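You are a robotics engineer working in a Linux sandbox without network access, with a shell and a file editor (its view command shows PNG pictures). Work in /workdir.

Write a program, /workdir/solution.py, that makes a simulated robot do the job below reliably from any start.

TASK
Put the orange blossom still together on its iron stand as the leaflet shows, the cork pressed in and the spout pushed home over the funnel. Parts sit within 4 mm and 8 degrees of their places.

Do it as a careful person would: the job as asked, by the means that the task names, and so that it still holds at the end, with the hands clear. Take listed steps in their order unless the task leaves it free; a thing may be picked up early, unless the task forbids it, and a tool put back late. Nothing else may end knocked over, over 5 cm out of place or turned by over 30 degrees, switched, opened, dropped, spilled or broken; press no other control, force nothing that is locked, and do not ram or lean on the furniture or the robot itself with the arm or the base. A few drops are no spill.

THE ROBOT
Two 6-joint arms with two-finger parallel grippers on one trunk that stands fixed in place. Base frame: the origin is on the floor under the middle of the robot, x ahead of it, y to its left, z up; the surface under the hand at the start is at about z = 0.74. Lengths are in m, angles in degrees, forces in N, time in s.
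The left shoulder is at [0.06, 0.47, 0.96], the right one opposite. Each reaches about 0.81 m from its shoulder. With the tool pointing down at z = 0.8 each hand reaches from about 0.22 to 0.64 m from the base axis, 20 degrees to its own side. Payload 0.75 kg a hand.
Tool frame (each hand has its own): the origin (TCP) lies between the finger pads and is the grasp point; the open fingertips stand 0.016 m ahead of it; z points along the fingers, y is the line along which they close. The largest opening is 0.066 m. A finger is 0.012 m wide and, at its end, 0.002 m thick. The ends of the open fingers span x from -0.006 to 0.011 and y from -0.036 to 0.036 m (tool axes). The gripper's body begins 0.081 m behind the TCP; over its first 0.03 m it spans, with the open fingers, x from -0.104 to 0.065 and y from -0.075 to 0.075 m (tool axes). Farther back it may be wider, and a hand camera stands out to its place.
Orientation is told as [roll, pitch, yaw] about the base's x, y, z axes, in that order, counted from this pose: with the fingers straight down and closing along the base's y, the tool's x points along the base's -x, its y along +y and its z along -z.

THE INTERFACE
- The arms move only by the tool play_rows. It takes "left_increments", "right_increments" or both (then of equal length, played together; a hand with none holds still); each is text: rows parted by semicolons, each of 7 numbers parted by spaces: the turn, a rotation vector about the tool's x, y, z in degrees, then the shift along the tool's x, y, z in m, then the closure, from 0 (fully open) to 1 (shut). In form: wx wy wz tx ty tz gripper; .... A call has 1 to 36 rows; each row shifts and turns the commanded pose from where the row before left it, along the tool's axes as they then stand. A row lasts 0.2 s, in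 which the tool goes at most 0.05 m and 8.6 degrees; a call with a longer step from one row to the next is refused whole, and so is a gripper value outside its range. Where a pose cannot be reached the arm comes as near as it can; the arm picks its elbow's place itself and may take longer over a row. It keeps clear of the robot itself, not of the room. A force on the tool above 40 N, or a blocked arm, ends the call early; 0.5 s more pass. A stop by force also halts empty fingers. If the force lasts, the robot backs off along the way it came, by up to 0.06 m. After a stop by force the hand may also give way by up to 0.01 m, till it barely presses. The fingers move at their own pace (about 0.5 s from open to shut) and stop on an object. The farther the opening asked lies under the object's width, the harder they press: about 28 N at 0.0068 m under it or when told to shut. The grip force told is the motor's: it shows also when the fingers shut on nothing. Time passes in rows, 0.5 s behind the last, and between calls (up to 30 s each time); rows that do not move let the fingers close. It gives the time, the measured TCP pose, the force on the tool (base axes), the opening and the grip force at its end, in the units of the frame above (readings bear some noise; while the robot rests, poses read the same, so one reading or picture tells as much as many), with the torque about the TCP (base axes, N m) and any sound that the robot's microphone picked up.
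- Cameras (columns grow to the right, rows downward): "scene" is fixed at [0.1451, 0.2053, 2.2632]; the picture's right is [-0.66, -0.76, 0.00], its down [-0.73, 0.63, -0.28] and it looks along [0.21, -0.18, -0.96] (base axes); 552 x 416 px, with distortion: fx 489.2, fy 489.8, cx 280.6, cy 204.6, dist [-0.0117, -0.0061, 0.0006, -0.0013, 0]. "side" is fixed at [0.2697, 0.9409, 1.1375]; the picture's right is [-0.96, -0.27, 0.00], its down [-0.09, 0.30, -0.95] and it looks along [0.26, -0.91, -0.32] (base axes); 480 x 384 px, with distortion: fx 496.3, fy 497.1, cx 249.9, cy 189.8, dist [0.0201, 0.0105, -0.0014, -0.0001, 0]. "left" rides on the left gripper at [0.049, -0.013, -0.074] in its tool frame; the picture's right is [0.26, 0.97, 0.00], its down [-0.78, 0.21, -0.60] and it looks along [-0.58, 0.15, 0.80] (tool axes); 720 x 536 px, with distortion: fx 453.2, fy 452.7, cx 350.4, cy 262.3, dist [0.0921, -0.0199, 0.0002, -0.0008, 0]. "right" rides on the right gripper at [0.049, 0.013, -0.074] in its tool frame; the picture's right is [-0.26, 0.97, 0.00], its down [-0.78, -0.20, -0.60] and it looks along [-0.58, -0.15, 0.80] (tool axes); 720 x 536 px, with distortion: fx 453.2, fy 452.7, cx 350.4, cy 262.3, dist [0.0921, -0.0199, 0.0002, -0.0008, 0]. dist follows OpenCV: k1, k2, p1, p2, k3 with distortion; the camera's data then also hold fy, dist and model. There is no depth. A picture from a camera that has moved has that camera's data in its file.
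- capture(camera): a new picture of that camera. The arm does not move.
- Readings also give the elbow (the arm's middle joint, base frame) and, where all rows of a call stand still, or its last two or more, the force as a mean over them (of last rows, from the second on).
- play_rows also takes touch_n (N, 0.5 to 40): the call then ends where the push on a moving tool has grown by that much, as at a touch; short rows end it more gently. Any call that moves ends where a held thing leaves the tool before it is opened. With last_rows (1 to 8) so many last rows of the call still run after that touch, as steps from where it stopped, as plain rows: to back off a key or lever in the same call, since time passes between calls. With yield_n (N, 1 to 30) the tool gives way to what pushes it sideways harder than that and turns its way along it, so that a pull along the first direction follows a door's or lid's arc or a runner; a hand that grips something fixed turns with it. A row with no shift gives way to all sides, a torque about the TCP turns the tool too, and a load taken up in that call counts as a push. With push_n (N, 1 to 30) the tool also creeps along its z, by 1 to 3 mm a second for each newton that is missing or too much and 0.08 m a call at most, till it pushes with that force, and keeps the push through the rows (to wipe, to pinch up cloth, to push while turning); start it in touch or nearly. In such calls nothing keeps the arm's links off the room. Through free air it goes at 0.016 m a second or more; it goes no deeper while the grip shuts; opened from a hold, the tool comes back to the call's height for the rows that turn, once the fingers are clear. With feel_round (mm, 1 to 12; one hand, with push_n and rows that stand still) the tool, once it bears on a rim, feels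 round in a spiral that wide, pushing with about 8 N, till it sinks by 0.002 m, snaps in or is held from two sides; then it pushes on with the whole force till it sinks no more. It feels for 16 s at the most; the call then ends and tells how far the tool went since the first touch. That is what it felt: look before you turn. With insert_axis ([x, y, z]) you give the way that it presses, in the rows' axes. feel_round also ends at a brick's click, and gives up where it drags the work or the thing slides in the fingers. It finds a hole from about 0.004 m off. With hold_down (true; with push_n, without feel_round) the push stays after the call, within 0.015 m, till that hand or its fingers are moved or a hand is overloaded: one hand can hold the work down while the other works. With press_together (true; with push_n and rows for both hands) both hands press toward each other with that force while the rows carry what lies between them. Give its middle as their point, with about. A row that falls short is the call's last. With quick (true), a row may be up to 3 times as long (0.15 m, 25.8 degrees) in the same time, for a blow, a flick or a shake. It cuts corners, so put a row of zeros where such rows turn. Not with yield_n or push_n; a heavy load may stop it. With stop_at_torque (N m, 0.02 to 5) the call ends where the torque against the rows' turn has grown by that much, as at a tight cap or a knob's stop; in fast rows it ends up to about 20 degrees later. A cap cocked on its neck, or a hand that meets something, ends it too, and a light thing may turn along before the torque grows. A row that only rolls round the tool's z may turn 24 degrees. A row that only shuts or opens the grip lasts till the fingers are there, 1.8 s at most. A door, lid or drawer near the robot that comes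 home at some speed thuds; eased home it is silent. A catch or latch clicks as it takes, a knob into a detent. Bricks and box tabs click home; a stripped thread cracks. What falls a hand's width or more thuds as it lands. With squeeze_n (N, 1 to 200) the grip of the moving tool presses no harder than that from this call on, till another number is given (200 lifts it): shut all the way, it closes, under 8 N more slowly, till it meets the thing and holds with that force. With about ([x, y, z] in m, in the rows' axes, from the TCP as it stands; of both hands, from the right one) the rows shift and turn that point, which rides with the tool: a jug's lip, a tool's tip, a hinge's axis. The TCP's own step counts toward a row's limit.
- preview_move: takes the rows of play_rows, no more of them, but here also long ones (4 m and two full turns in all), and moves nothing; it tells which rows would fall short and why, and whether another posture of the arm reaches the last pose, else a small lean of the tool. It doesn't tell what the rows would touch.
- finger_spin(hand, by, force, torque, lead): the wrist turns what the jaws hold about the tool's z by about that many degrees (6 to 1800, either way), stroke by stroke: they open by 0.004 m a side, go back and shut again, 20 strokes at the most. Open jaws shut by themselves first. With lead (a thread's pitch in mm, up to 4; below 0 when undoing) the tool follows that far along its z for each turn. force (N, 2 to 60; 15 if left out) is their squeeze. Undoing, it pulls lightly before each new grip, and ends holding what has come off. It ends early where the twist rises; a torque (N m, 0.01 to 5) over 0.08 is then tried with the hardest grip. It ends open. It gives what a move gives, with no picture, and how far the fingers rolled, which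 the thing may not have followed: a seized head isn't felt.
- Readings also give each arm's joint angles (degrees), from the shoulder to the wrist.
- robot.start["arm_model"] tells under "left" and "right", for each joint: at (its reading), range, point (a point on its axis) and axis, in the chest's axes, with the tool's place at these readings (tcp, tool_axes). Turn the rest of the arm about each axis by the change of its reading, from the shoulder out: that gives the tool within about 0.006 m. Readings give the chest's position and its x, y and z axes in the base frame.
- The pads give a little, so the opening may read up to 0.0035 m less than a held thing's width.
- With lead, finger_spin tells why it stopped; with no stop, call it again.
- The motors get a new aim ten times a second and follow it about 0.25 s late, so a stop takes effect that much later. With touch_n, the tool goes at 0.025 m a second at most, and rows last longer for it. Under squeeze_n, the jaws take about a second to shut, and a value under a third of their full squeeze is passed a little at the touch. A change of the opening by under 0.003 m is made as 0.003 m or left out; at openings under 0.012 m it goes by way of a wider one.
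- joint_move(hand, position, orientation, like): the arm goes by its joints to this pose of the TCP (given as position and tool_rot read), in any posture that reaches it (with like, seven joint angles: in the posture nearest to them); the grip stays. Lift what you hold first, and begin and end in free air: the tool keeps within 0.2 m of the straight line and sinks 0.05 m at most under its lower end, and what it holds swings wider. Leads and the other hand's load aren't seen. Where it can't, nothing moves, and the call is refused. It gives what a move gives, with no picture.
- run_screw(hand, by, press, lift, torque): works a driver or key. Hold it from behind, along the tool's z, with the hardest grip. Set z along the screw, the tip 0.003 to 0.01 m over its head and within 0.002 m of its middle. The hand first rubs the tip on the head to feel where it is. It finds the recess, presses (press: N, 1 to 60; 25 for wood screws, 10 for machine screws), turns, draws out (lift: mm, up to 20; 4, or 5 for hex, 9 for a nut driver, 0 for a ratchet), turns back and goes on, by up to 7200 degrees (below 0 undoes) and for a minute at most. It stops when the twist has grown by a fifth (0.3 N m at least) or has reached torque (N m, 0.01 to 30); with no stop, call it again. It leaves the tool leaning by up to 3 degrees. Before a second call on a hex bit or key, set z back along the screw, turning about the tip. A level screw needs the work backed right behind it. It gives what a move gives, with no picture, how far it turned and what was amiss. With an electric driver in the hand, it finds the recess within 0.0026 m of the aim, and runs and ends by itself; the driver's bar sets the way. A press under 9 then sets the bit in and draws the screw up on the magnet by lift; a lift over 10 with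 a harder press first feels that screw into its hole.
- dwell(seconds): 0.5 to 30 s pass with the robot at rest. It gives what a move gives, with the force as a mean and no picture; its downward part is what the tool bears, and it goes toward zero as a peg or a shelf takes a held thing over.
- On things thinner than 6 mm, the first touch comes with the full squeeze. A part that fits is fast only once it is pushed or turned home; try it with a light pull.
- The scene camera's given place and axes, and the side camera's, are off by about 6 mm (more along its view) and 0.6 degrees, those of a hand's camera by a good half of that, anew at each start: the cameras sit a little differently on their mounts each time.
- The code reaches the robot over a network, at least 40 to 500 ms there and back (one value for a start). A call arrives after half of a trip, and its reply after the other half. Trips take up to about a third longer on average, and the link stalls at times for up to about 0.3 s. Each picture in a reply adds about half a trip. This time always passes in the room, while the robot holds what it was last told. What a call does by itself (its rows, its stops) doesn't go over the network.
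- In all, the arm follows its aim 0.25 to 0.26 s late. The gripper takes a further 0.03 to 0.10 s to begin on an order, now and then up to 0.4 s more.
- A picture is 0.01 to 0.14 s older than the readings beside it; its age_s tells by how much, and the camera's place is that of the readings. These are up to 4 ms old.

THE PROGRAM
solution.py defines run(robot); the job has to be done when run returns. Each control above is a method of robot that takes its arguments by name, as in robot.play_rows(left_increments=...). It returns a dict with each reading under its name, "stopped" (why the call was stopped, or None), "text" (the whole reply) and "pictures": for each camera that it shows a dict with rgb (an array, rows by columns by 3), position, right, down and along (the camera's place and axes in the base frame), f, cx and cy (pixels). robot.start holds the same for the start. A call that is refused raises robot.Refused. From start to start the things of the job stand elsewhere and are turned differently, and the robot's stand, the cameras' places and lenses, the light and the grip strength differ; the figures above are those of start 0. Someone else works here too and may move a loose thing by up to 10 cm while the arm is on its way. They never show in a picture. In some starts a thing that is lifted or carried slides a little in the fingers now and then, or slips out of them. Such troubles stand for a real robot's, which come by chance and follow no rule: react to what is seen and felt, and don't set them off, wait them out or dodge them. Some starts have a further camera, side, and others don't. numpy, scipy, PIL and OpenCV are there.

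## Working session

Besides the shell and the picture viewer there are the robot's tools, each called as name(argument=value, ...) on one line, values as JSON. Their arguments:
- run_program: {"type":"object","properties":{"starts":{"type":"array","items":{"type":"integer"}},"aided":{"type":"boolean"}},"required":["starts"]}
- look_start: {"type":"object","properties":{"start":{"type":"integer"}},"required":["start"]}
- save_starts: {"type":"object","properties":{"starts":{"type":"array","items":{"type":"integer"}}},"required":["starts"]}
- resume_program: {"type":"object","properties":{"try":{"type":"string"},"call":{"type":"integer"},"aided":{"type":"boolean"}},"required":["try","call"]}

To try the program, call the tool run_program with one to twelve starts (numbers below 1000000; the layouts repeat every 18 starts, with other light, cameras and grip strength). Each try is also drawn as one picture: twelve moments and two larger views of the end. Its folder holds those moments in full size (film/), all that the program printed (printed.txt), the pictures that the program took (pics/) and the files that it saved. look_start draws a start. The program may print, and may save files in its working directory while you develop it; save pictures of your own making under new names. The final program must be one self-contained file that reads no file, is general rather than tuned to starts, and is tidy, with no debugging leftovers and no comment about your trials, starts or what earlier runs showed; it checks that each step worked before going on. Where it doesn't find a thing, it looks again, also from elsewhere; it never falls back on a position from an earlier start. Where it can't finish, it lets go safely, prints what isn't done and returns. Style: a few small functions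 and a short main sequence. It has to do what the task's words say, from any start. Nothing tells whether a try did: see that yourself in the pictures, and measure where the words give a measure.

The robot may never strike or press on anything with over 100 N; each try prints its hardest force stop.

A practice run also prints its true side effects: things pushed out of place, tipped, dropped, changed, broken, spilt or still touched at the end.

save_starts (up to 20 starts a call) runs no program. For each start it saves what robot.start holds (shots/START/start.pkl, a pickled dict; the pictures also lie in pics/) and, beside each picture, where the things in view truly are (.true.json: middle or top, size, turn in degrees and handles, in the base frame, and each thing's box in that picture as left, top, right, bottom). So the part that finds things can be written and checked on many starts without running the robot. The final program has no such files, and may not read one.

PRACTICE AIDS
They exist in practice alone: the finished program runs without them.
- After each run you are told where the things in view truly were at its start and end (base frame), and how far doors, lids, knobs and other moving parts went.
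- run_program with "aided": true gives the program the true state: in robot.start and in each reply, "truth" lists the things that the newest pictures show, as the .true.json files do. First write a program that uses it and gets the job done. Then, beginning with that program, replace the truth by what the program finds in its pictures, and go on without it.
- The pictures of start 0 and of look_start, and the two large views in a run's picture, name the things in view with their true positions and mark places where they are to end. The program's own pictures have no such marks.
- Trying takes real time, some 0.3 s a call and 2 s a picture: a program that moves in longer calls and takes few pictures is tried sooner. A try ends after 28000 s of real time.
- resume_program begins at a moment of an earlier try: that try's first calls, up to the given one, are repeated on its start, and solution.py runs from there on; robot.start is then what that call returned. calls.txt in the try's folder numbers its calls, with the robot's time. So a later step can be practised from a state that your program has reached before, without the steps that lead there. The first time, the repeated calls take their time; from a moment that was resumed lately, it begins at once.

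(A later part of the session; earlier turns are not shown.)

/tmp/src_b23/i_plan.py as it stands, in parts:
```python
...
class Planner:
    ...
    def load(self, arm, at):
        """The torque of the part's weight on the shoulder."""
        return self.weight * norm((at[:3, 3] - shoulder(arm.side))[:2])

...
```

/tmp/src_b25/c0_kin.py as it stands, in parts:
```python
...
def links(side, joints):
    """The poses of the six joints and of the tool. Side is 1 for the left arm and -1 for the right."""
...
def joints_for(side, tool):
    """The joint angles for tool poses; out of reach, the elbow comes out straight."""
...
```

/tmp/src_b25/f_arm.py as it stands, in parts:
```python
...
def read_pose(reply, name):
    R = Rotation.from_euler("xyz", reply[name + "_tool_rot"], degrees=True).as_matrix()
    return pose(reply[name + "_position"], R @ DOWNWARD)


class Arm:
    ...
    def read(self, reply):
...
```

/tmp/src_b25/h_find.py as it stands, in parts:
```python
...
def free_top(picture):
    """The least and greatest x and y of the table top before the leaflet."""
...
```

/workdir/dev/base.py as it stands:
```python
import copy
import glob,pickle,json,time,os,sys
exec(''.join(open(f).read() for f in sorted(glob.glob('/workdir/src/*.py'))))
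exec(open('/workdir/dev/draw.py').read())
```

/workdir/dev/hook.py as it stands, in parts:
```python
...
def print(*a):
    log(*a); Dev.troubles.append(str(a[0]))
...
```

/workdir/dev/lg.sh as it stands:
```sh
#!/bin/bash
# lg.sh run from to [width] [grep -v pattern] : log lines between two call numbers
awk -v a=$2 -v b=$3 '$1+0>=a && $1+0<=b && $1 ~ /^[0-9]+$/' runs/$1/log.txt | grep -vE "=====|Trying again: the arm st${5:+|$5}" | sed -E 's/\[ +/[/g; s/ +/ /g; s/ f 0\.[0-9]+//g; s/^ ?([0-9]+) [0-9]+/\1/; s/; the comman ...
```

View /workdir/v/m.png

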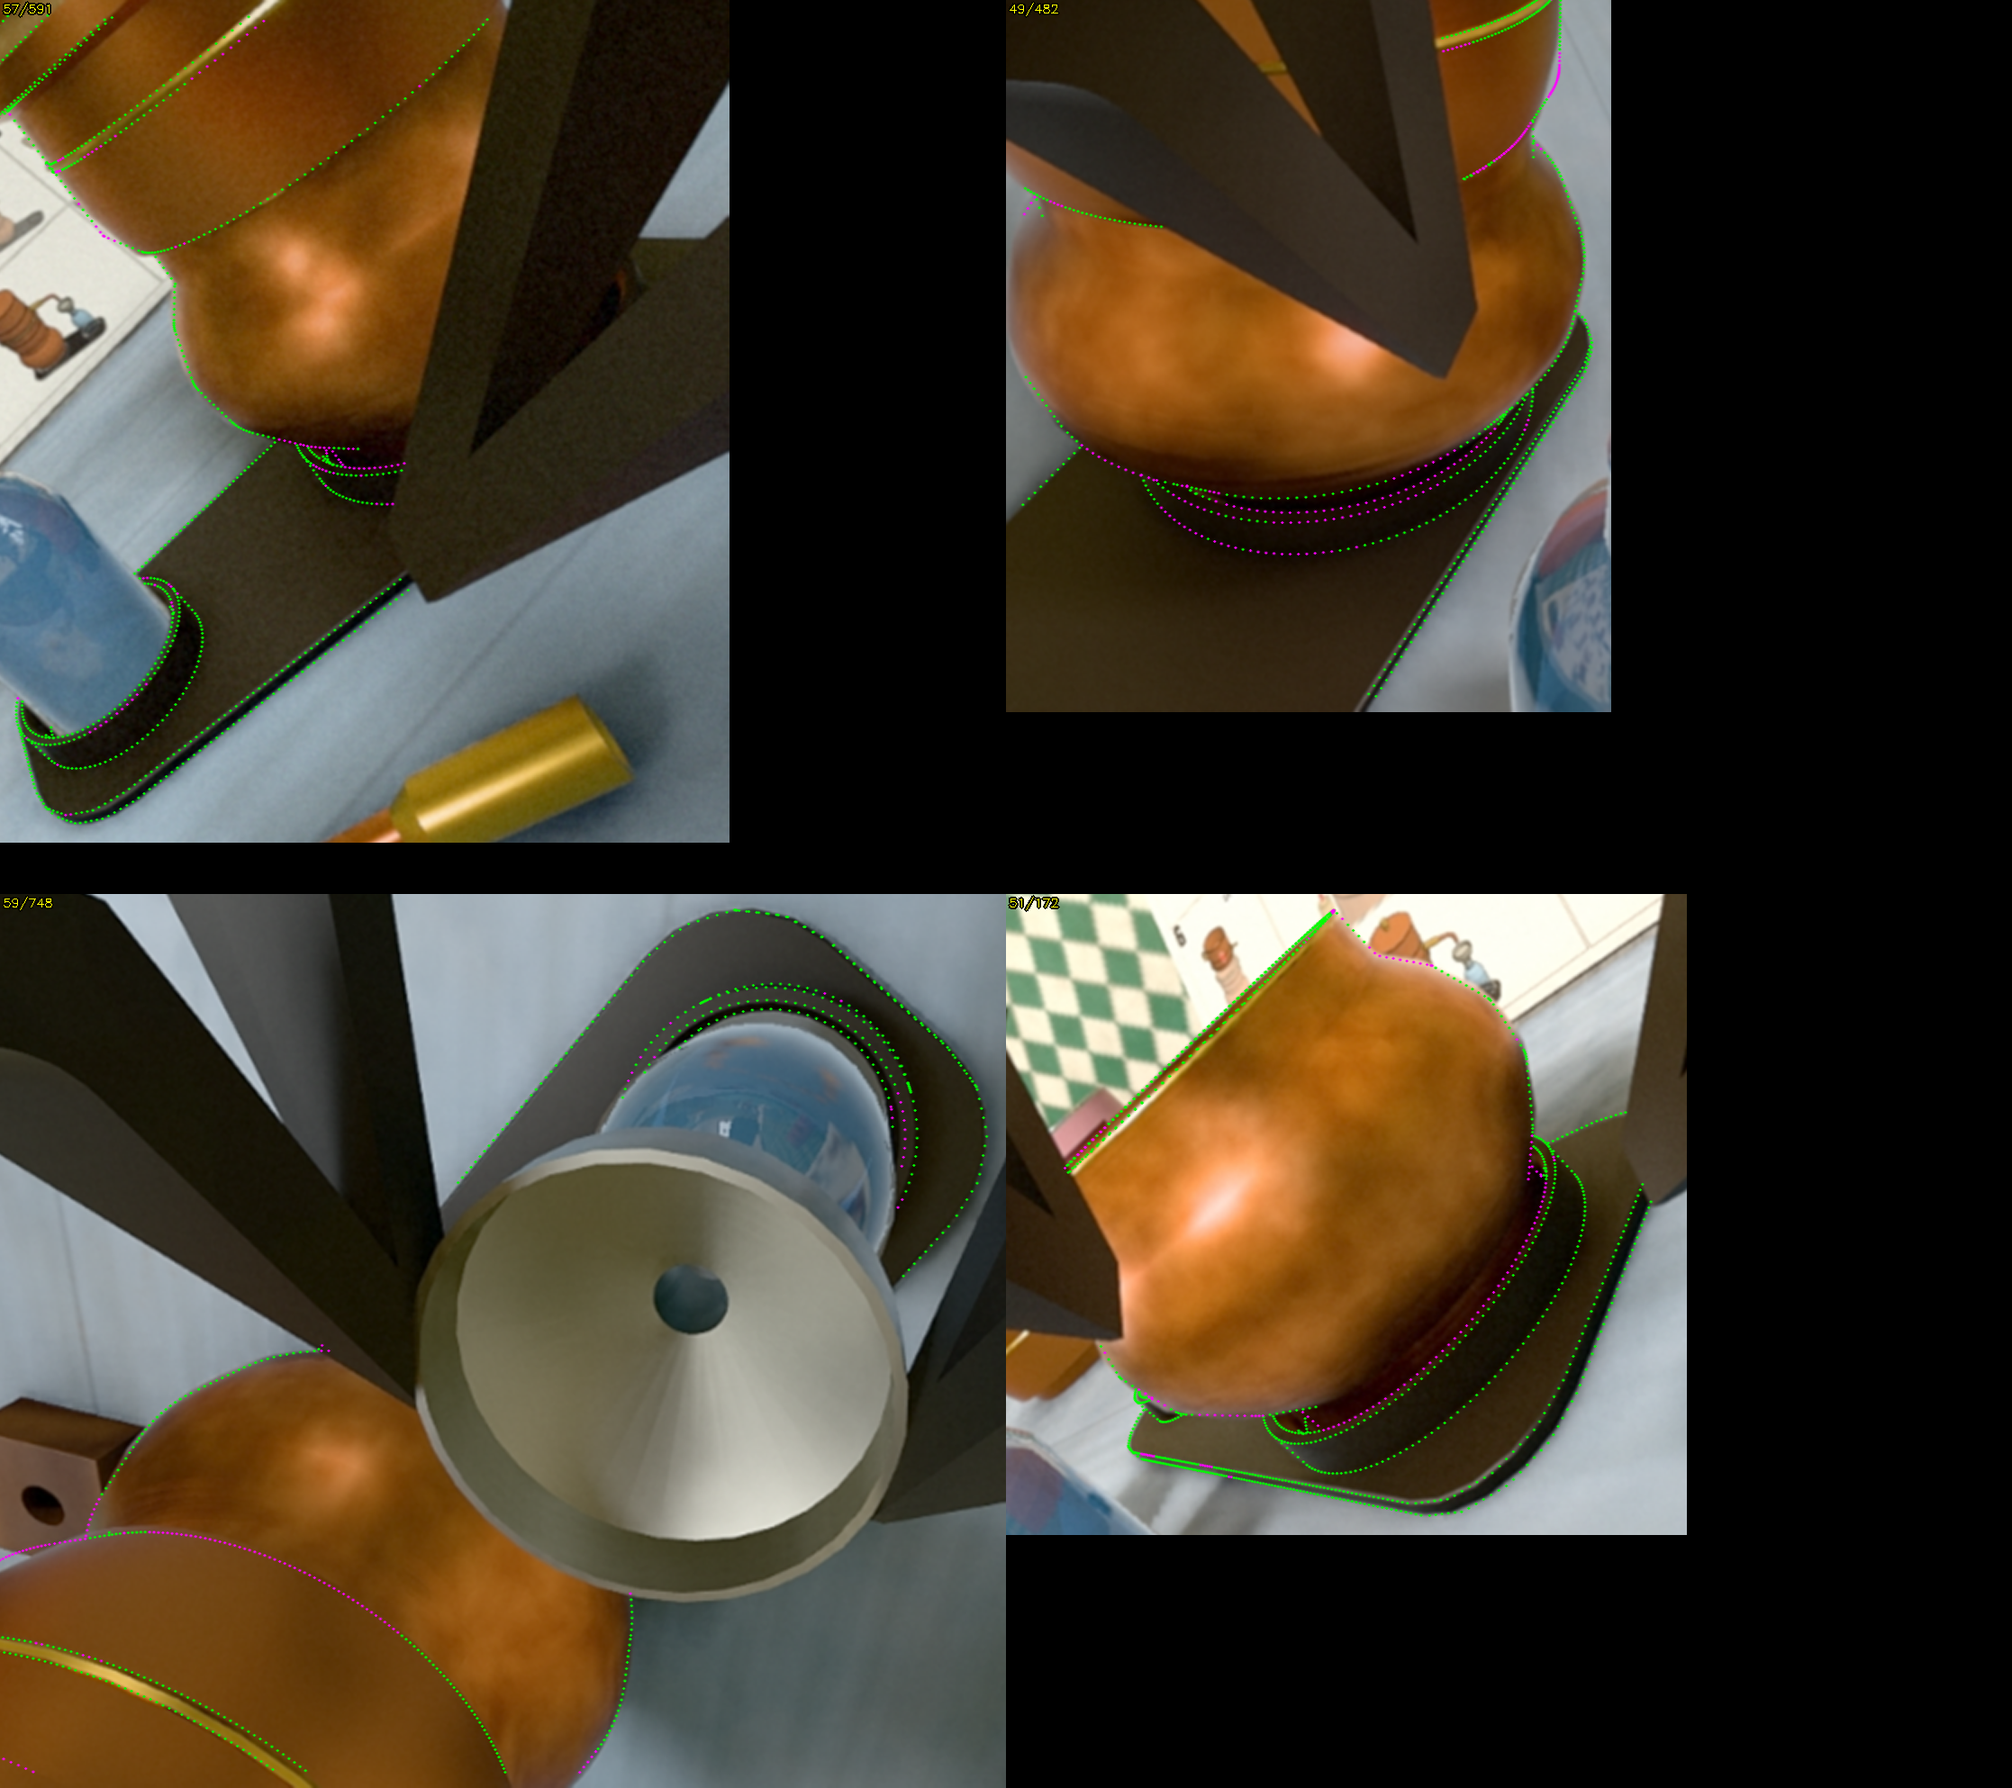

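```bash
cd /workdir; grep -E "STEP|LEG|Trying" runs/025_start60/log.txt | cut -c1-140 | head -40; echo; grep -E "LAYOUT|LEG|Trying|STEP" /tmp/fk0/log.txt | awk '/LAYOUT 6/{f=1} /LAYOUT 7/{f=0} f' | cut -c1-140 | head -30
```

```text
  0    0 STEP get_ready
 16   53 STEP shift_stand stand
 18   56 STEP put_aside bottle
 20   78 LEG bottle right ease 0.21 to [ 408. -287.] tilt 10 az 89 -> tilt 10 az 90
 39  123 LEG pull stand right [587.3 -23.7] 40 [530.7 -83.3] 68
 62  155 STEP put_aside bottle
 64  176 LEG bottle right ease 0.21 to [693. -47.] tilt 70 az 90 -> tilt 70 az 20
 66  196 Trying again: the bottle isn't where it was.
 73  211 LEG bottle right ease 0.21 to [693. -47.] tilt 70 az 90 -> tilt 70 az 20
 92  268 LEG pull stand right [532.7 -86.6] 65 [545.6  -8.1] 65
115  300 LEG pull stand left [548.8  -8. ] 62 [ 509.1   32.1] 88
139  340 STEP sort_out cork
142  359 LEG cork right ease 0.78 to [ 468. -167.] tilt 30 az 138 -> tilt 30 az 120
160  394 STEP sort_out bottle
160  394 STEP sort_out funnel
160  394 STEP sort_out spout
160  394 STEP fit boiler
163  432 LEG boiler left ease 0.72 to stand tilt 40 az 90 -> tilt 40 az -26
208  505 STEP fit pan
212  523 LEG pan left ease 1.00 to boiler tilt 33 az 26 -> tilt 33 az -30
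248  599 STEP fit sieve
251  612 LEG sieve left ease 0.41 to pan tilt 30 az 90 -> tilt 30 az -46
298  689 STEP fit ring
301  705 LEG ring left ease 1.00 to pan tilt 30 az -50 -> tilt 30 az -6
338  780 STEP fit cooler
341  789 LEG cooler right ease 0.73 to pan tilt 40 az 79 -> tilt 40 az 74
377  847 STEP fit cork
380  863 LEG cork right ease 0.64 to cooler tilt 53 az 119 -> tilt 128 az 74
410  925 STEP g cork
432  970 STEP fit lid
434  975 LEG lid right ease 1.00 to cooler tilt 40 az 90 -> tilt 40 az 14
474 1035 STEP fit bottle
478 1054 LEG bottle left ease -0.64 to stand tilt 20 az 90 -> tilt 20 az -76
478 1054 Trying again: no hand can carry the bottle.
480 1060 LEG bottle left ease -0.64 to stand tilt 30 az -110 -> tilt 30 az -26
480 1060 Trying again: no hand can carry the bottle.
482 1066 LEG bottle left ease -0.64 to stand tilt 20 az 110 -> tilt 20 az -36
482 1066 Trying again: no hand can carry the bottle.
484 1072 LEG bottle left ease -0.64 to stand tilt 30 az -160 -> tilt 30 az -76
484 1072 Trying again: no hand can carry the bottle.

  0    0 LAYOUT 6
  0    0 STEP shift_stand stand
  2    0 STEP put_aside spout
  4    0 LEG spout left ease 0.85 to [ 337.8   85.3] tilt 0 az 82 -> tilt 0 az -120
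 18    0 LEG pull stand right [589. -25.] 40 [ 569.6   34.5] 24
 40    0 LEG pull stand right [ 569.6   34.5] 24 [560.1  -7.6] 60
 61    0 LEG pull stand left [560.1  -7.6] 60 [ 512.8   13.4] 89
 82    0 LEG pull stand right [ 512.8   13.4] 89 [ 510.5   21. ] 85
104    0 STEP sort_out cork
106    0 LEG cork right ease 0.78 to [ 460. -160.] tilt 30 az 130 -> tilt 30 az -10
120    0 STEP sort_out bottle
121    0 LEG bottle right ease 1.00 to [ 385.   20.] tilt 10 az -110 -> tilt 10 az 90
135    0 STEP sort_out funnel
136    0 LEG funnel right ease 0.51 to [ 415.   95.] tilt 30 az -95 -> tilt 30 az 50
151    0 STEP sort_out spout
151    0 STEP fit boiler
153    0 LEG boiler left ease 0.72 to stand tilt 50 az -115 -> tilt 50 az -75
171    0 STEP fit pan
173    0 LEG pan left ease 1.00 to boiler tilt 33 az 30 -> tilt 33 az -29
190    0 STEP fit sieve
192    0 LEG sieve right ease -0.64 to pan tilt 20 az 178 -> tilt 20 az 35
192    0 Trying again: no hand can carry the sieve.
193    0 LEG sieve right ease -0.64 to pan tilt 20 az 28 -> tilt 20 az 25
193    0 Trying again: no hand can carry the sieve.
194    0 LEG sieve right ease -0.64 to pan tilt 20 az -62 -> tilt 20 az 25
194    0 Trying again: no hand can carry the sieve.
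195    0 LEG sieve right ease -0.64 to pan tilt 25 az 138 -> tilt 25 az 75
195    0 Trying again: no hand can carry the sieve.
```

```bash
cd /workdir; bash dev/lg.sh 025_start59 372 425 200
```

```text
372 go r 3 at [509 -100 998] miss [-0.2 -0.7 -0.5] 0.2d sag [-0. -1.2 -0.5 0.3 -0.1 0.5] F [0.1 0.3 -2.7] gap 4.1
373 go r 2 at [509 -100 995] miss [0.2 -0. 2. ] 0.4d sag [-0. -0.9 -0.6 0.3 0.1 0.6] F [0.2 -0.1 5.3] gap 4.1
374 go r 1 at [509 -100 995] miss [0.1 0.2 2.3] 0.2d sag [0. -0.8 -0.5 0.2 0. 0.7] F [-5.5 -6.1 -3.6] gap 4.1
375 go r 1 at [510 -99 995] miss [0.6 0.3 1.9] 0.3d sag [0. -0.7 -0.4 0.2 0. 0.7] F [0.3 0. 7.6] gap 4.1
376 look l coole 0.82 pan 0.71 stand 0.83 | err [-1.4 -1.5 -0.9] tilt 0.3/0.0 yaw 59.8/60.0 rel [0.1 -0.1 0.2] off [1.1 1.2 0.1] pad [1.1 1.9 -0.7 2.5 -0.7 -4.8]
377 look r coole 0.49 | err [-1.4 -1.5 -0.9] tilt 0.3/0.0 yaw 59.8/60.0 rel [0.2 -0.1 0.2] off [1.1 1.2 0.1] pad [0.9 1.9 0. 2.5 -0.6 -4.7]
377 offset 0.1 0.6 turned 1.0
378 grip r gap 31.1 force 0.1
379 go r 9 at [487 -109 1054] miss [-0.2 1.7 3.6] 1.0d sag [-0. -0.7 0.2 0.1 -0.2 0.1] F [5.9 4.4 1.5] gap 31.1
380 look l coole 0.83 pan 0.70 stand 0.83 | err [-1.3 -1.4 -0.3] tilt 0.5/0.0 yaw 59.9/60.0 rel [0.2 0. 0.3] off [1.1 1.1 0.2]
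381 look r coole 0.70 | err [-1.2 -1.8 -0.1] tilt 0.6/0.0 yaw 60.1/60.0 rel [0.2 -0.1 0.4] off [1.1 1.1 0.3]
381 SITS cooler True 1.5 0.3 1.4
381 STEP fit cork
382 go l 25 at [322 472 1105] miss [0. 2.4 5.5] 1.4d sag [1.7 0.3 -0.2 -1.4 0.1 1.9] F [4.3 0.1 2.7] gap 65.6
383 go r 26 at [304 -377 874] miss [-0.1 1. 2.1] 1.0d sag [0. 0.2 -0.2 -0.4 0.3 0.5] F [5.3 1.5 -1. ] gap 66.0
384 look r funne 0.82 cork 0.89 lid 0.88 funne 0.76 bottl 0.79 +cork | err [-3.5 -2.3 0.4] tilt 178.6/180.0
384 LEG cork right ease 0.49 to cooler tilt 51 az -90 -> tilt 128 az 80
386 go r 48 at [289 -276 792] miss [0.4 0.4 -0.9] 0.9d sag [-0.2 -0.4 0.1 0.1 -0.1 -0.3] F [0. 1.2 1.4] gap 50.0
387 look r lid 0.73 cork 0.84 | err [-3. -1.6 0.5] tilt 180.0/180.0
388 go r 3 at [289 -297 775] miss [1.1 -1.7 -0.2] 0.4d sag [0.1 -0.5 0.2 0.2 -0.2 -0.2] F [0.6 1.7 1.8] gap 50.0
389 look r lid 0.61 cork 0.80 | err [-3. -1.6 0.6] tilt 179.8/180.0
390 go r 3 at [289 -308 767] miss [0.1 0.1 0.6] 0.5d sag [0.1 -0.2 -0.1 0.3 0.1 -0.5] F [-0.3 1.7 1.8] gap 50.0
391 go r 3 at [290 -315 761] miss [0.5 -0.3 0.2] 0.1d sag [0.1 -0.1 -0.2 0.4 0.2 -0.4] F [0.5 1.6 1.8] gap 50.0
392 grip r gap 20.3 force 33.5
393 go r 6 at [290 -316 789] miss [0.7 0.4 -0.7] 0.3d sag [0.1 -0.2 -0. 0.4 0.3 -0.1] F [2.7 2.6 -4.3] gap 20.3
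394 look r cork 0.74 lid 0.61 | err [-3.4 -3.1 3.4] tilt 178.9/180.0 pad [-0.7 1.8 -1.1 -1.5 0.5 -0.4]
394 Trying again: the right arm has no free way.
397 go r 40 at [363 -603 792] miss [-1.1 5.2 -3.4] 1.8d sag [0. -0.6 0.1 -1.1 0.3 0.8] F [0.5 -0.3 1. ] gap 20.4
398 look r cork 0.78 | err [-0.4 0.6 -1.1] tilt 178.3/179.0 pad [-0.9 1.8 -0.8 -1.1 0.5 -0.9]
399 go r 3 at [359 -606 770] miss [0.9 1.2 0.2] 0.3d sag [-0.3 -0.7 0.3 -1.1 0. 0.7] F [2. 0.8 2.7] gap 20.4
400 go r 3 at [358 -608 762] miss [-0.2 -1.4 -0.4] 0.1d sag [-0.2 -0.7 0.3 -1. 0.1 0.8] F [-0.3 1.2 1.6] gap 20.4
401 go r 2 at [358 -608 759] miss [0.2 -1.3 2. ] 0.3d sag [-0. -0.4 0.2 -0.9 0.1 0.8] F [-8.3 -0.4 8.8] gap 20.4
402 go r 1 at [359 -608 759] miss [0.6 -1.4 1.8] 0.3d sag [0.1 -0.2 0.2 -0.8 -0. 0.8] F [-7.6 -0.8 12. ] gap 20.4
403 grip r gap 50.0 force 0.1
404 go r 11 at [394 -587 794] miss [-0. 0.6 -4.5] 0.1d sag [0.1 -0.7 0.3 -0.8 0.5 0.4] F [-1.1 -0.1 -3.4] gap 50.4
405 look r cork 0.80 | err [-0.4 0.9 -0.6] tilt 179.7/180.0
406 go r 17 at [367 -537 864] miss [-4.6 -0.5 2. ] 0.4d sag [0.2 0.2 -0.4 -0.9 0.2 0.3] F [5. 0. -1.8] gap 66.0
407 look r +cork | err [-2.4 2. 0.4] tilt 178.7/180.0
407 LEG cork right ease 0.58 to cooler tilt 51 az 90 -> tilt 128 az 90
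409 STOP stopped in row 7 (right hand): the arm was blocked (forearm on something outside)
412 grip r gap 62.0 force 0.0
413 STOP stopped in row 6 (right hand): the arm was blocked (forearm on something outside)
416 grip r gap 66.0 force 0.1
417 STOP stopped in row 7 (right hand): the arm was blocked (forearm on something outside)
419 go r 8 at [331 -686 855] miss [-3.1 1.1 -8.5] 1.8d sag [-0.1 -1.1 -0.5 0.1 0.2 -0.1] F [4.2 -4.3 -1.1] gap 66.0
420 look r lid 0.72 stand 0.83 funne 0.86 cork 0.86 boile 0.55 funne 0.69 bottl 0.79 +cork | err [-5. -0.9 0.2] tilt 178.9/180.0
420 LEG cork right ease 0.56 to cooler tilt 51 az -110 -> tilt 128 az 70
422 go r 49 at [362 -571 791] miss [-1.9 1. -2.2] 0.7d sag [-0.2 -1.5 -0.4 -0.4 0. 0.2] F [-2.2 0.2 3.3] gap 50.0
423 look r cork 0.82 | err [-3.6 0.8 -1.3] tilt 179.5/180.0
424 go r 3 at [364 -589 775] miss [3.9 -0.4 0.9] 1.2d sag [-0. -1.2 -0.1 -0.2 0.6 -0.1] F [-3.2 0.4 2.3] gap 50.0
425 go r 1 at [359 -591 774] miss [-1. -1.7 0.3] 0.4d sag [0.1 -1.2 -0.1 -0.2 0.3 -0.2] F [0.6 -0.3 1.5] gap 50.0
```

```bash
cd /workdir; cat > dev/t86.py <<'E'
exec(open('/workdir/dev/base.py').read())
np.set_printoptions(precision=3,suppress=True,linewidth=200,sign=' ')
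for n in range(18): print(n,free_top(pickle.load(open('shots/%d/start.pkl'%n,'rb'))['pictures']['scene']).ravel())
for t in pickle.load(open('runs/025_start59/tape.pkl','rb')):
    if t[0]=='reply' and t[4].get('stopped'):
        q=joints_for(-1,read_pose(t[4],'right')); L=links(-1,q); print(t[1],q.round(),'elbow',L[2,:3,3],'wrist',L[4,:3,3],'tcp',L[6,:3,3],t[4]['right_contact_force'])
E
python3 dev/t86.py; python3 - <<'E'
import cv2,numpy as np
ims=[cv2.imread('/workdir/shots/%d/pics/000_scene.png'%n) for n in (5,1,6,12)]
cv2.imwrite('/workdir/v/m.png',np.vstack([np.hstack(ims[:2]),np.hstack(ims[2:])]))
E
ls runs/025_start59/film
```

```text
0 [ 0.341 -0.735  0.72   0.587]
1 [ 0.337 -0.735  0.708  0.563]
2 [ 0.285 -0.735  0.712  0.527]
3 [ 0.341 -0.735  0.768  0.595]
4 [ 0.333 -0.735  0.736  0.591]
5 [ 0.309 -0.659  0.676  0.683]
6 [ 0.325 -0.655  0.712  0.679]
7 [ 0.289 -0.603  0.688  0.731]
8 [ 0.341 -0.651  0.768  0.699]
9 [ 0.285 -0.611  0.692  0.723]
10 [ 0.297 -0.595  0.696  0.731]
11 [ 0.325 -0.659  0.72   0.683]
12 [ 0.285 -0.735  0.68   0.543]
13 [ 0.297 -0.603  0.68   0.731]
14 [ 0.341 -0.735  0.776  0.603]
15 [ 0.281 -0.699  0.656  0.615]
16 [ 0.289 -0.735  0.704  0.551]
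17 [ 0.301 -0.703  0.72   0.635]
409 [ -44.   34.   98.   27.   87. -137.] elbow [ 0.218 -0.621  1.174] wrist [ 0.378 -0.774  0.972] tcp [ 0.358 -0.631  0.834] [-3.4, 10.4, 2.0]
413 [ -42.   35.   96.   24.   91. -134.] elbow [ 0.223 -0.619  1.172] wrist [ 0.391 -0.773  0.976] tcp [ 0.356 -0.63   0.841] [2.8, -2.5, -0.1]
417 [ -41.   36.   93.   22.   95. -132.] elbow [ 0.229 -0.618  1.168] wrist [ 0.406 -0.773  0.981] tcp [ 0.358 -0.632  0.848] [3.4, -1.7, 0.8]
497 [ -49.   31.  110.   27.   77. -134.] elbow [ 0.196 -0.627  1.185] wrist [ 0.318 -0.769  0.951] tcp [ 0.315 -0.63   0.807] [2.8, -4.3, -2.0]
501 [ -49.   30.  107.   26.   82. -131.] elbow [ 0.194 -0.623  1.188] wrist [ 0.326 -0.775  0.966] tcp [ 0.316 -0.634  0.825] [0.3, -0.7, 0.1]
505 [ -48.   30.  106.   25.   85. -130.] elbow [ 0.195 -0.622  1.188] wrist [ 0.332 -0.775  0.97 ] tcp [ 0.316 -0.63   0.833] [0.4, -0.2, 0.1]
00_0s.png
01_72s.png
02_127s.png
03_215s.png
04_305s.png
05_490s.png
06_674s.png
07_990s.png
08_1158s.png
09_1426s.png
10_1670s.png
11_1988s.png
```

View /workdir/v/m.png

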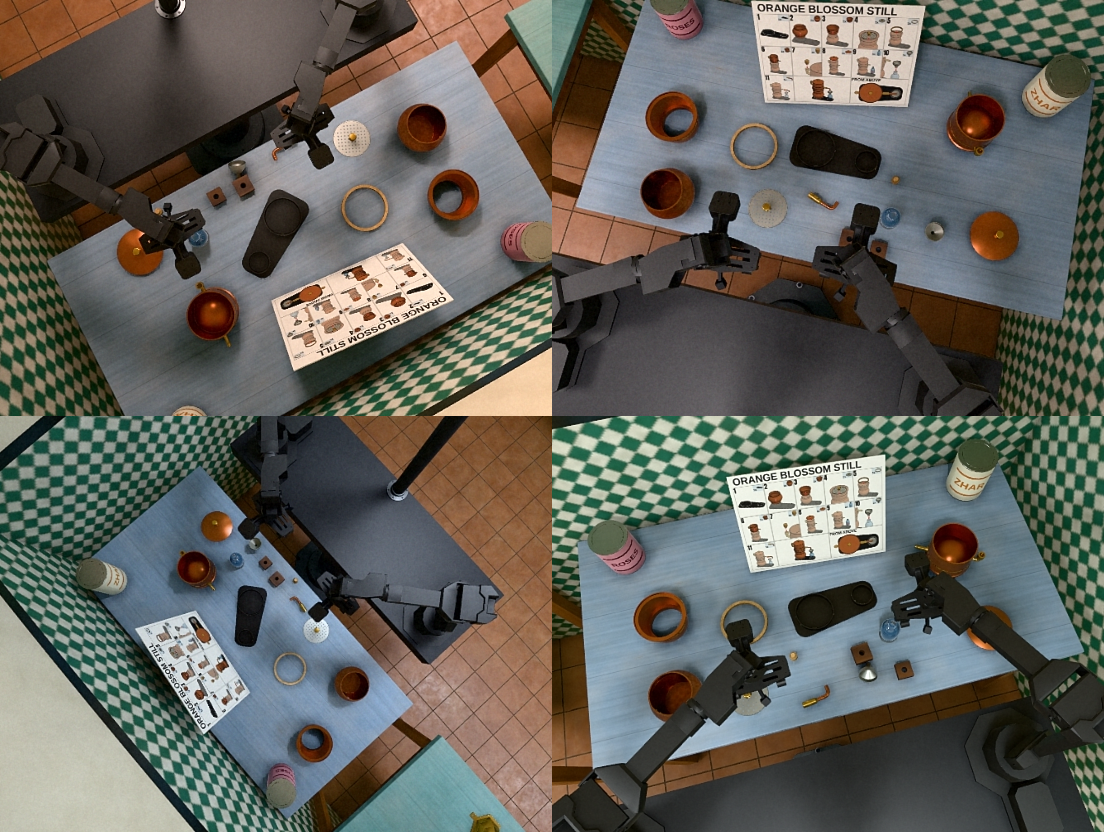

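```bash
cd /workdir; bash dev/lg.sh 025_start59 431 482 190 "go l" | grep -v "look r" | sed -E 's/sag \[[^]]*\] //'
```

```text
433 go r 68 at [442 -120 1021] miss [2.1 -0.8 -2.6] 0.5d F [-3.8 -2.9 2.3] gap 20.2
435 look l coole 0.85 cork 0.82 lid 0.87 | err [1. -4.4 -1.9] tilt 1.9/0.0 rel [1.9 -2.8 -1.7] off [1.5 -0.9 47.3] pad [-2.5 1.6 -1.5 -0. -1. -1.8]
436 offset 48.7 2.2 turned 1.1
437 go r 4 at [439 -119 1002] miss [-0.7 0.4 0.7] 0.2d F [-3.3 -1.1 3.4] gap 20.2
440 look l coole 0.80 pan 0.73 cork 0.64 stand 0.81 | err [-0. -2.9 -2.1] tilt 2.4/1.0 rel [0.1 -0.5 -1.5] off [-0.2 -0.5 28. ] pad [-5.1 1.7 -3.6 -0.1 1. -2.5]
441 offset 28.9 0.6 turned 1.3
442 go r 2 at [440 -118 991] miss [-0.6 0.8 -0.6] 0.2d F [-3.1 -1.8 4.1] gap 20.2
443 look l coole 0.79 pan 0.73 cork 0.70 stand 0.81 | err [-0.1 -3.2 -1.6] tilt 1.6/0.0 rel [-0.1 -0.7 -1.1] off [-0.4 0.2 15.3] pad [-6.4 1.7 -4.6 0.7 1.2 -3.6]
444 offset 14.8 1.2 turned 1.6
445 go r 3 at [441 -121 985] miss [0.8 -1.3 -0. ] 0.4d F [1.7 -0.9 3.3] gap 20.2
446 go r 3 at [441 -119 981] miss [0.4 -0. 1.5] 0.7d F [-3.6 -2.9 3. ] gap 20.2
447 go r 2 at [439 -119 976] miss [-1.2 0.1 -1.8] 0.3d F [1. 1.1 3.4] gap 20.2
448 look l coole 0.79 pan 0.71 stand 0.81 cork 0.85 | err [1. -2.8 -2.7] tilt 0.8/2.0 rel [0.5 -0.7 -2.2] off [0.2 0.3 -0.7] pad [-7.2 1.6 -1.5 1.2 1.1 -4.3]
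449 offset -0.1 4.8 turned 0.9
451 go r 2 at [438 -122 977] miss [-1.1 -0. -2.7] 0.5d F [0.8 1.4 -5.1] gap 20.2
452 go r 2 at [437 -126 978] miss [-0.8 1. 2.5] 0.4d F [2.1 2.7 2.5] gap 20.2
453 go r 1 at [437 -127 975] miss [-0.3 -0.1 -0.7] 0.1d F [1.3 3.2 1.8] gap 20.2
454 look l coole 0.77 pan 0.71 stand 0.83 cork 0.84 | err [1.3 -2.6 -2.3] tilt 0.9/3.0 rel [1.1 -0.5 -0.9] off [1.1 -0.4 0.2] pad [-7.3 2. -1.5 1. 1.2 -4.6]
455 offset 1.2 4.0 turned 1.3
457 go r 2 at [436 -127 976] miss [-0.8 -0.6 -2.7] 0.5d F [3.5 3.7 -4.4] gap 20.2
458 go r 2 at [436 -130 978] miss [-0.5 1. 3.4] 0.5d F [-1.8 0.2 3.7] gap 20.2
459 go r 2 at [437 -131 975] miss [0.2 -0. 0.7] 0.5d F [1. 4.4 2.6] gap 20.2
460 go r 1 at [436 -131 973] miss [-0.3 -0.4 -1.4] 0.1d F [3.5 3.4 -0.5] gap 20.2
461 look l coole 0.68 pan 0.65 stand 0.82 cork 0.85 | err [-0.5 -3.2 -2.5] tilt 1.5/1.0 rel [-1.5 -1.3 -0.8] off [0.9 -0.8 -0.5] pad [-7.1 1.6 -1.8 0.9 0.5 -4.2]
462 offset -0.0 3.8 turned 1.4
464 go r 2 at [435 -132 975] miss [-0.9 0.1 -2.5] 0.5d F [4.2 3.6 -5.9] gap 20.2
465 go r 2 at [435 -134 976] miss [-0.2 1. 2.7] 0.8d F [-2.3 0.2 3. ] gap 20.2
466 go r 1 at [435 -137 972] miss [-0.2 -1.4 -2. ] 0.5d F [2.3 2.5 4.4] gap 20.2
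467 look l coole 0.59 pan 0.64 stand 0.80 cork 0.83 | err [-0.8 -2.1 -2.5] tilt 2.5/3.0 rel [-1.8 0. -1.4] off [-0.1 -0. -0.3] pad [-7.4 1.6 -1.4 0.9 1.5 -4.1]
468 offset -0.1 9.1 turned 0.6
470 go r 2 at [434 -138 973] miss [-1.3 0.2 -3.4] 0.3d F [4. 4. -5.6] gap 20.2
471 go r 1 at [435 -138 976] miss [-0.9 0.3 -0.6] 0.5d F [4.4 3.8 -6.4] gap 20.2
472 go r 4 at [429 -143 975] miss [0.5 0.6 2.8] 0.2d F [1.9 2.4 2. ] gap 20.2
473 go r 1 at [428 -144 973] miss [-0.6 -0.6 0.2] 0.3d F [1.9 1.8 2.9] gap 20.2
474 look l coole 0.09 pan 0.67 stand 0.78 cork 0.49 | err [-0.3 -1. -2.5] tilt 3.7/3.0 rel [-1.7 3.8 1.4] off [-3.9 4.4 2.1] pad [-8.1 1.1 -0.3 1.3 2.4 -4.1]
475 offset 2.5 9.8 turned 0.5
477 go r 1 at [427 -145 971] miss [-0.7 -0.5 -3.6] 0.3d F [4.7 4.4 -6.1] gap 20.2
478 go r 1 at [427 -144 976] miss [-0.2 0.2 0.8] 0.2d F [1.7 2.9 -5. ] gap 20.2
478 Trying again: the cork doesn't go into its seat.
480 go r 5 at [426 -147 1004] miss [-0.6 -1.3 -1.4] 0.4d F [2.3 1.1 -5.4] gap 20.2
```

```bash
cd /workdir; bash dev/lg.sh 025_start52 18 50 200; echo; bash dev/lg.sh 025_start55 338 356 200; echo;  bash dev/lg.sh 025_start57 183 204 200
```

```text
18 look r ring 0.84 funne 0.76 bottl 0.66 +stand | err [3.8 -0.4 0.3] tilt 0.1/0.0 yaw -11.6/-12.0
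18 STEP put_aside spout
19 go r 11 at [294 -173 908] miss [1.1 -1.5 1.8] 0.6d sag [-0.1 -0.3 -0.1 0.7 0.2 -0.3] F [5.1 5. -1. ] gap 66.0
20 look r stand 0.82 ring 0.88 sieve 0.86 boile 0.84 funne 0.89 +spout | err [3.4 1.4 -0.7] tilt 89.1/90.0 yaw -58.6/-58.0
21 go r 4 at [309 -160 906] miss [0.1 1.5 1.3] 0.2d sag [-0.2 -0.4 0.4 0.7 -0.2 -0.6] F [-4.4 -4.5 0.1] gap 66.0
22 look r stand 0.83 ring 0.87 sieve 0.86 boile 0.86 funne 0.89 +spout | err [3.3 1.3 -0.6] tilt 89.0/90.0 yaw -58.4/-58.0
22 LEG spout left ease 0.69 to [463.8 140.3] tilt 18 az -61 -> tilt 20 az 60
23 go r 17 at [316 -469 1099] miss [-3.1 1.4 -1. ] 1.3d sag [0.5 0.3 -0.4 -0.6 0.1 0.4] F [3.5 0. 2. ] gap 66.0
24 go l 27 at [292 -71 806] miss [-9.6 -6. -2.4] 1.3d sag [0. -0.3 0.2 0.4 -0.4 -0.3] F [-2.8 7.1 1.6] gap 45.0
25 look l spout 0.84 funne 0.89 coole 0.83 funne 0.74 lid 0.81 bottl 0.85 | err [3.3 1.8 -1.6] tilt 90.8/90.0 yaw -57.4/-58.0
26 go l 3 at [304 -74 783] miss [-0. 0.3 -0.2] 0.4d sag [0. -0.2 -0.1 0.3 -0. 0.1] F [-3.8 7.7 2.3] gap 45.0
27 look l spout 0.84 funne 0.87 funne 0.75 stand 0.87 bottl 0.82 | err [3.3 1.5 -0.8] tilt 91.0/90.0 yaw -57.3/-58.0
28 go l 3 at [307 -78 768] miss [-0.3 0.3 -0.6] 0.4d sag [0. -0.3 -0.1 0.2 -0.1 0.1] F [-4.6 8.5 2.4] gap 45.0
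29 go l 2 at [309 -81 761] miss [0.5 -0.9 0.7] 0.4d sag [0. -0.2 -0.1 0.1 0.2 0.1] F [-3.9 6.8 2.2] gap 45.0
30 grip l gap 16.0 force 24.4
31 go l 6 at [309 -79 783] miss [-0.2 2.5 -8.1] 1.0d sag [0. -1.1 0.1 0.2 -0.3 0. ] F [-0.2 0.2 -4.1] gap 16.0
32 go l 2 at [309 -80 790] miss [-0.2 1. -0.8] 0.3d sag [0. -1.1 0. 0.3 -0.4 -0.2] F [4.4 -8.7 -3.4] gap 16.0
33 look l spout 0.76 funne 0.74 stand 0.80 bottl 0.83 | err [4.3 0.5 -1.1] tilt 90.5/90.0 yaw -56.8/-58.0 pad [1.3 0.5 -0.9 0.2 0.1 -0.3]
34 go l 28 at [476 159 806] miss [0.2 -1.9 6.1] 1.2d sag [0.2 -0.1 -0.4 -0.4 0.1 0.2] F [1.5 -1.5 1.5] gap 16.0
35 look l spout 0.76 pan 0.75 ring 0.88 | err [3. 0.2 0. ] tilt 89.6/90.0 yaw 59.8/59.0 pad [1.3 0.4 -1. 0.3 0.2 -0.5]
36 go l 5 at [477 158 771] miss [0.4 -3.3 0.9] 0.4d sag [0.1 -0.2 0. -0.5 0.1 0.3] F [-5. 4.1 1.9] gap 16.0
37 go l 1 at [475 160 768] miss [-1.3 -0.8 -1.8] 0.2d sag [-0.1 -0.3 0. -0.5 0.1 0.1] F [1.8 -3.4 -0.3] gap 16.0
38 go l 2 at [475 162 761] miss [-1. 1. -1.8] 0.1d sag [-0.1 -0.2 -0.1 -0.5 0.4 -0. ] F [0.6 -0.4 1.3] gap 16.0
39 go l 2 at [478 160 761] miss [1.8 -0.9 3.5] 0.2d sag [-0.1 -0.1 0.4 -0.6 -0.1 0. ] F [-6.2 4.7 5. ] gap 16.0
40 go l 2 at [478 160 760] miss [2.1 -0.7 3.3] 0.7d sag [-0.1 0.3 0.3 -0.3 0.1 -0. ] F [4.2 -5.5 15.6] gap 16.0
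41 STOP stopped in row 1 (left hand): the force on the tool passed its limit at 40 N (the readings are from after the stop)
44 grip l gap 56.2 force 0.1
45 go l 8 at [462 150 803] miss [-3.9 3.1 -15. ] 1.6d sag [-0. -1.5 -1. -0. 0.6 -0.2] F [1. 0.4 -4.3] gap 56.8
46 go l 6 at [451 87 891] miss [2.2 -0.8 2.2] 0.4d sag [0.1 -2.2 0.8 -0.3 -0.7 0.5] F [0.6 0.1 -3.5] gap 65.8
47 look l pan 0.68 boile 0.75 ring 0.88 sieve 0.86 +spout | err [4.5 1.8 -2. ] tilt 89.7/90.0 yaw 59.9/59.0
47 LEG spout left ease 0.69 to [515.7 205.8] tilt 17 az 59 -> tilt 20 az -150
48 go l 7 at [468 152 807] miss [-1.9 2.1 -0.5] 0.1d sag [0.2 -1.8 -0.1 -0.2 -0.3 0.4] F [7.5 -7.4 -2.9] gap 44.9
49 look l pan 0.79 spout 0.86 boile 0.67 ring 0.87 | err [4.1 1.4 -1. ] tilt 90.7/90.0 yaw 59.9/59.0
50 go l 3 at [475 152 788] miss [0.1 -3.3 4. ] 0.7d sag [-0.1 -1.4 -0.1 -0.1 -0.1 0. ] F [-4.8 5. 1.9] gap 44.9

338 look l pan 0.70 sieve 0.75 stand 0.78 ring 0.85 bottl 0.83 | err [2.1 -1.8 0.7] tilt 0.1/0.0 rel [0.5 -0. -0. ] off [0.5 -0. 71. ] pad [1.6 -0.1 -1.4 -0. 0.1 0.1]
339 look r sieve 0.76 pan 0.78 cork 0.87 | err [1.8 -1.7 0.7] tilt 0.3/0.0 rel [-0.3 -0. -0.1] off [-0.3 -0. 70.9] pad [1.6 -0.2 -1.3 -0.2 0. 0.1]
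339 offset 70.9 0.4 turned 0.5
340 go r 3 at [477 -46 946] miss [0.6 0.8 1.1] 0.4d sag [-0. -1.2 0.5 0.1 -0.3 0.1] F [1.2 2. 2.4] gap 20.8
341 look l pan 0.72 sieve 0.77 stand 0.78 ring 0.89 bottl 0.79 | err [1.8 -1.7 0.8] tilt 0.4/0.0 rel [-0.2 0. -0. ] off [0.8 1.1 63. ] pad [1.6 -0.2 -1.3 0.1 0.5 -0. ]
342 look r sieve 0.80 pan 0.82 | err [2. -1.8 1.7] tilt 0.1/0.0 rel [-0. -0. 0.7] off [1. 1. 62.7] pad [1.5 -0.2 -1.3 -0.3 0.1 -0.2]
342 offset 62.7 1.3 turned 0.1
343 go r 3 at [476 -47 937] miss [-0.5 -0.7 -3.4] 0.5d sag [0. -1.2 0.4 -0.1 -0.4 0.1] F [5.3 7.2 -0.3] gap 20.8
344 go r 3 at [476 -46 930] miss [-0.5 0.3 -0.8] 0.3d sag [0. -1.2 0.3 0.1 -0.4 -0. ] F [4.2 5.4 0.7] gap 20.8
345 go r 4 at [476 -46 921] miss [0.2 0.2 0.6] 0.3d sag [0. -1.1 0.1 0.1 -0.1 0.1] F [1.1 0.8 1.1] gap 20.8
346 go r 4 at [477 -47 910] miss [0.7 -1. -0.3] 0.5d sag [0. -1.3 0.6 0.2 -0.7 -0.1] F [0.3 0.6 1.1] gap 20.8
347 go r 4 at [477 -46 901] miss [0.9 -0. 1.1] 0.1d sag [0. -1.4 1.1 0.2 -1. 0. ] F [1. 1.4 1.9] gap 20.8
348 go r 4 at [475 -48 889] miss [-1. -1.4 -2.2] 0.4d sag [0. -1. 0.1 0.2 -0.4 0.2] F [2. 1.8 1.1] gap 20.8
349 go r 3 at [475 -48 889] miss [-1.1 -1.5 7.1] 0.4d sag [0. -0.3 0.1 0.1 -1.2 0.8] F [1.3 1.5 0.1] gap 20.8
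353 grip r gap 41.6 force 0.1
354 go r 7 at [455 -47 933] miss [-1.1 0.7 -9.4] 1.0d sag [-0.1 -2.3 0.4 -0.1 -0.4 0.1] F [-0.3 0.1 -3. ] gap 41.6
355 go l 5 at [338 -12 907] miss [-0.1 -1.1 -1.1] 0.5d sag [-0.1 -0.5 0.8 -0.7 -0.8 0.8] F [0. -1. 2.5] gap 66.0
356 look l pan 0.69 coole 0.80 bottl 0.81 stand 0.85 cork 0.87 | err [-0.9 -2.8 1.7] tilt 0.7/0.0 rel [-2.2 -0.7 1.4] off [-2.2 -2.8 1.4]

183 grip r gap 50.8 force 32.4
184 go r 6 at [583 -283 817] miss [0.5 0.4 -1.3] 0.4d sag [0. -0.8 -0.4 0.2 0.2 -0.1] F [5.9 3.8 -5.5] gap 50.8
185 look r funne 0.55 coole 0.80 lid 0.74 | err [1.8 1.2 0.1] tilt 0.9/1.0 pad [0.4 0.2 0.3 0.3 0.1 -0.6]
186 go r 19 at [579 28 830] miss [-1.1 1.2 2.2] 0.6d sag [-0.3 -0.7 -0.3 0.9 -0.6 -0.7] F [-4.8 -4.9 2.9] gap 50.8
187 look r funne 0.45 ring 0.88 | err [0.5 -0.7 0.2] tilt 1.0/0.0 pad [0.4 0.3 0. 0.4 -0.5 -0.6]
188 go r 5 at [583 26 798] miss [2.1 -1.5 -0.5] 0.2d sag [-0.1 -0.8 -0. 0.1 -0.5 0. ] F [-5. -4.7 4. ] gap 50.8
189 go r 3 at [582 27 791] miss [1.2 -0.3 0.1] 0.2d sag [0. -0.9 -0. 0.8 -0.4 -0.6] F [-3.2 -3.2 2.7] gap 50.8
190 go r 3 at [581 27 788] miss [0.7 -0.1 3.4] 0.3d sag [0.1 -0.5 -0.3 0.9 -0.2 -0.5] F [-3.2 -3.5 4.4] gap 50.8
191 go r 2 at [582 27 788] miss [1. 0.2 3.3] 0.4d sag [0.2 -0.2 -0.4 1.8 0.1 -1.4] F [-1.3 -3.4 6.2] gap 50.8
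192 grip r gap 65.8 force 0.0
193 go r 21 at [542 5 816] miss [-2.3 -0.2 -9.6] 1.1d sag [0. -1.1 -0.1 -0.4 -0.1 0.6] F [4.2 5.8 -5.2] gap 65.8
194 look r ring 0.86 funne 0.74 | err [0.9 -0.6 -0.1] tilt 0.3/0.0
195 go r 25 at [316 -468 1108] miss [-4. 1.6 7.9] 1.9d sag [-0.5 0.6 -0.1 -0.2 -0.1 -0.4] F [4.4 1.2 3.2] gap 65.8
196 go l 23 at [503 71 879] miss [-5.5 -9.9 -14.5] 1.1d sag [0.2 -0.9 -0. -0.6 0.4 0.4] F [-7. 5.8 0.2] gap 65.8
197 look l stand 0.80 ring 0.85 +funnel | err [2. 0.4 0.3] tilt 0.3/0.0
197 LEG funnel left ease 0.78 to [540. 285.] tilt 40 az -30 -> tilt 40 az 50
198 go l 31 at [549 51 826] miss [-4.8 -1.4 1.9] 0.2d sag [-0.4 -0.3 -0.8 0.7 0.3 -1.3] F [1.3 -0.4 2.3] gap 65.8
199 look l stand 0.56 funne 0.57 | err [0.1 0.5 1.7] tilt 1.2/0.0
199 Trying again: a pose is out of the left arm's reach.
201 go l 25 at [543 114 892] miss [0.9 -0.1 -0.6] 1.2d sag [0. -0.3 -1.1 -0.4 0.8 0.1] F [-8.8 4.8 -1.7] gap 65.8
202 look l coole 0.84 stand 0.77 ring 0.83 +funnel | err [1.5 1.1 0.3] tilt 0.7/0.0
202 LEG funnel left ease 0.75 to [540. 285.] tilt 40 az -30 -> tilt 40 az 60
203 go l 15 at [557 49 829] miss [0.7 -1.5 1. ] 0.3d sag [-0.1 -0.5 -0.5 -0.1 0.2 -0.4] F [0.2 -2.6 2.5] gap 65.8
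204 look l funne 0.66 | err [1.3 1.5 0.6] tilt 0.4/0.0
```

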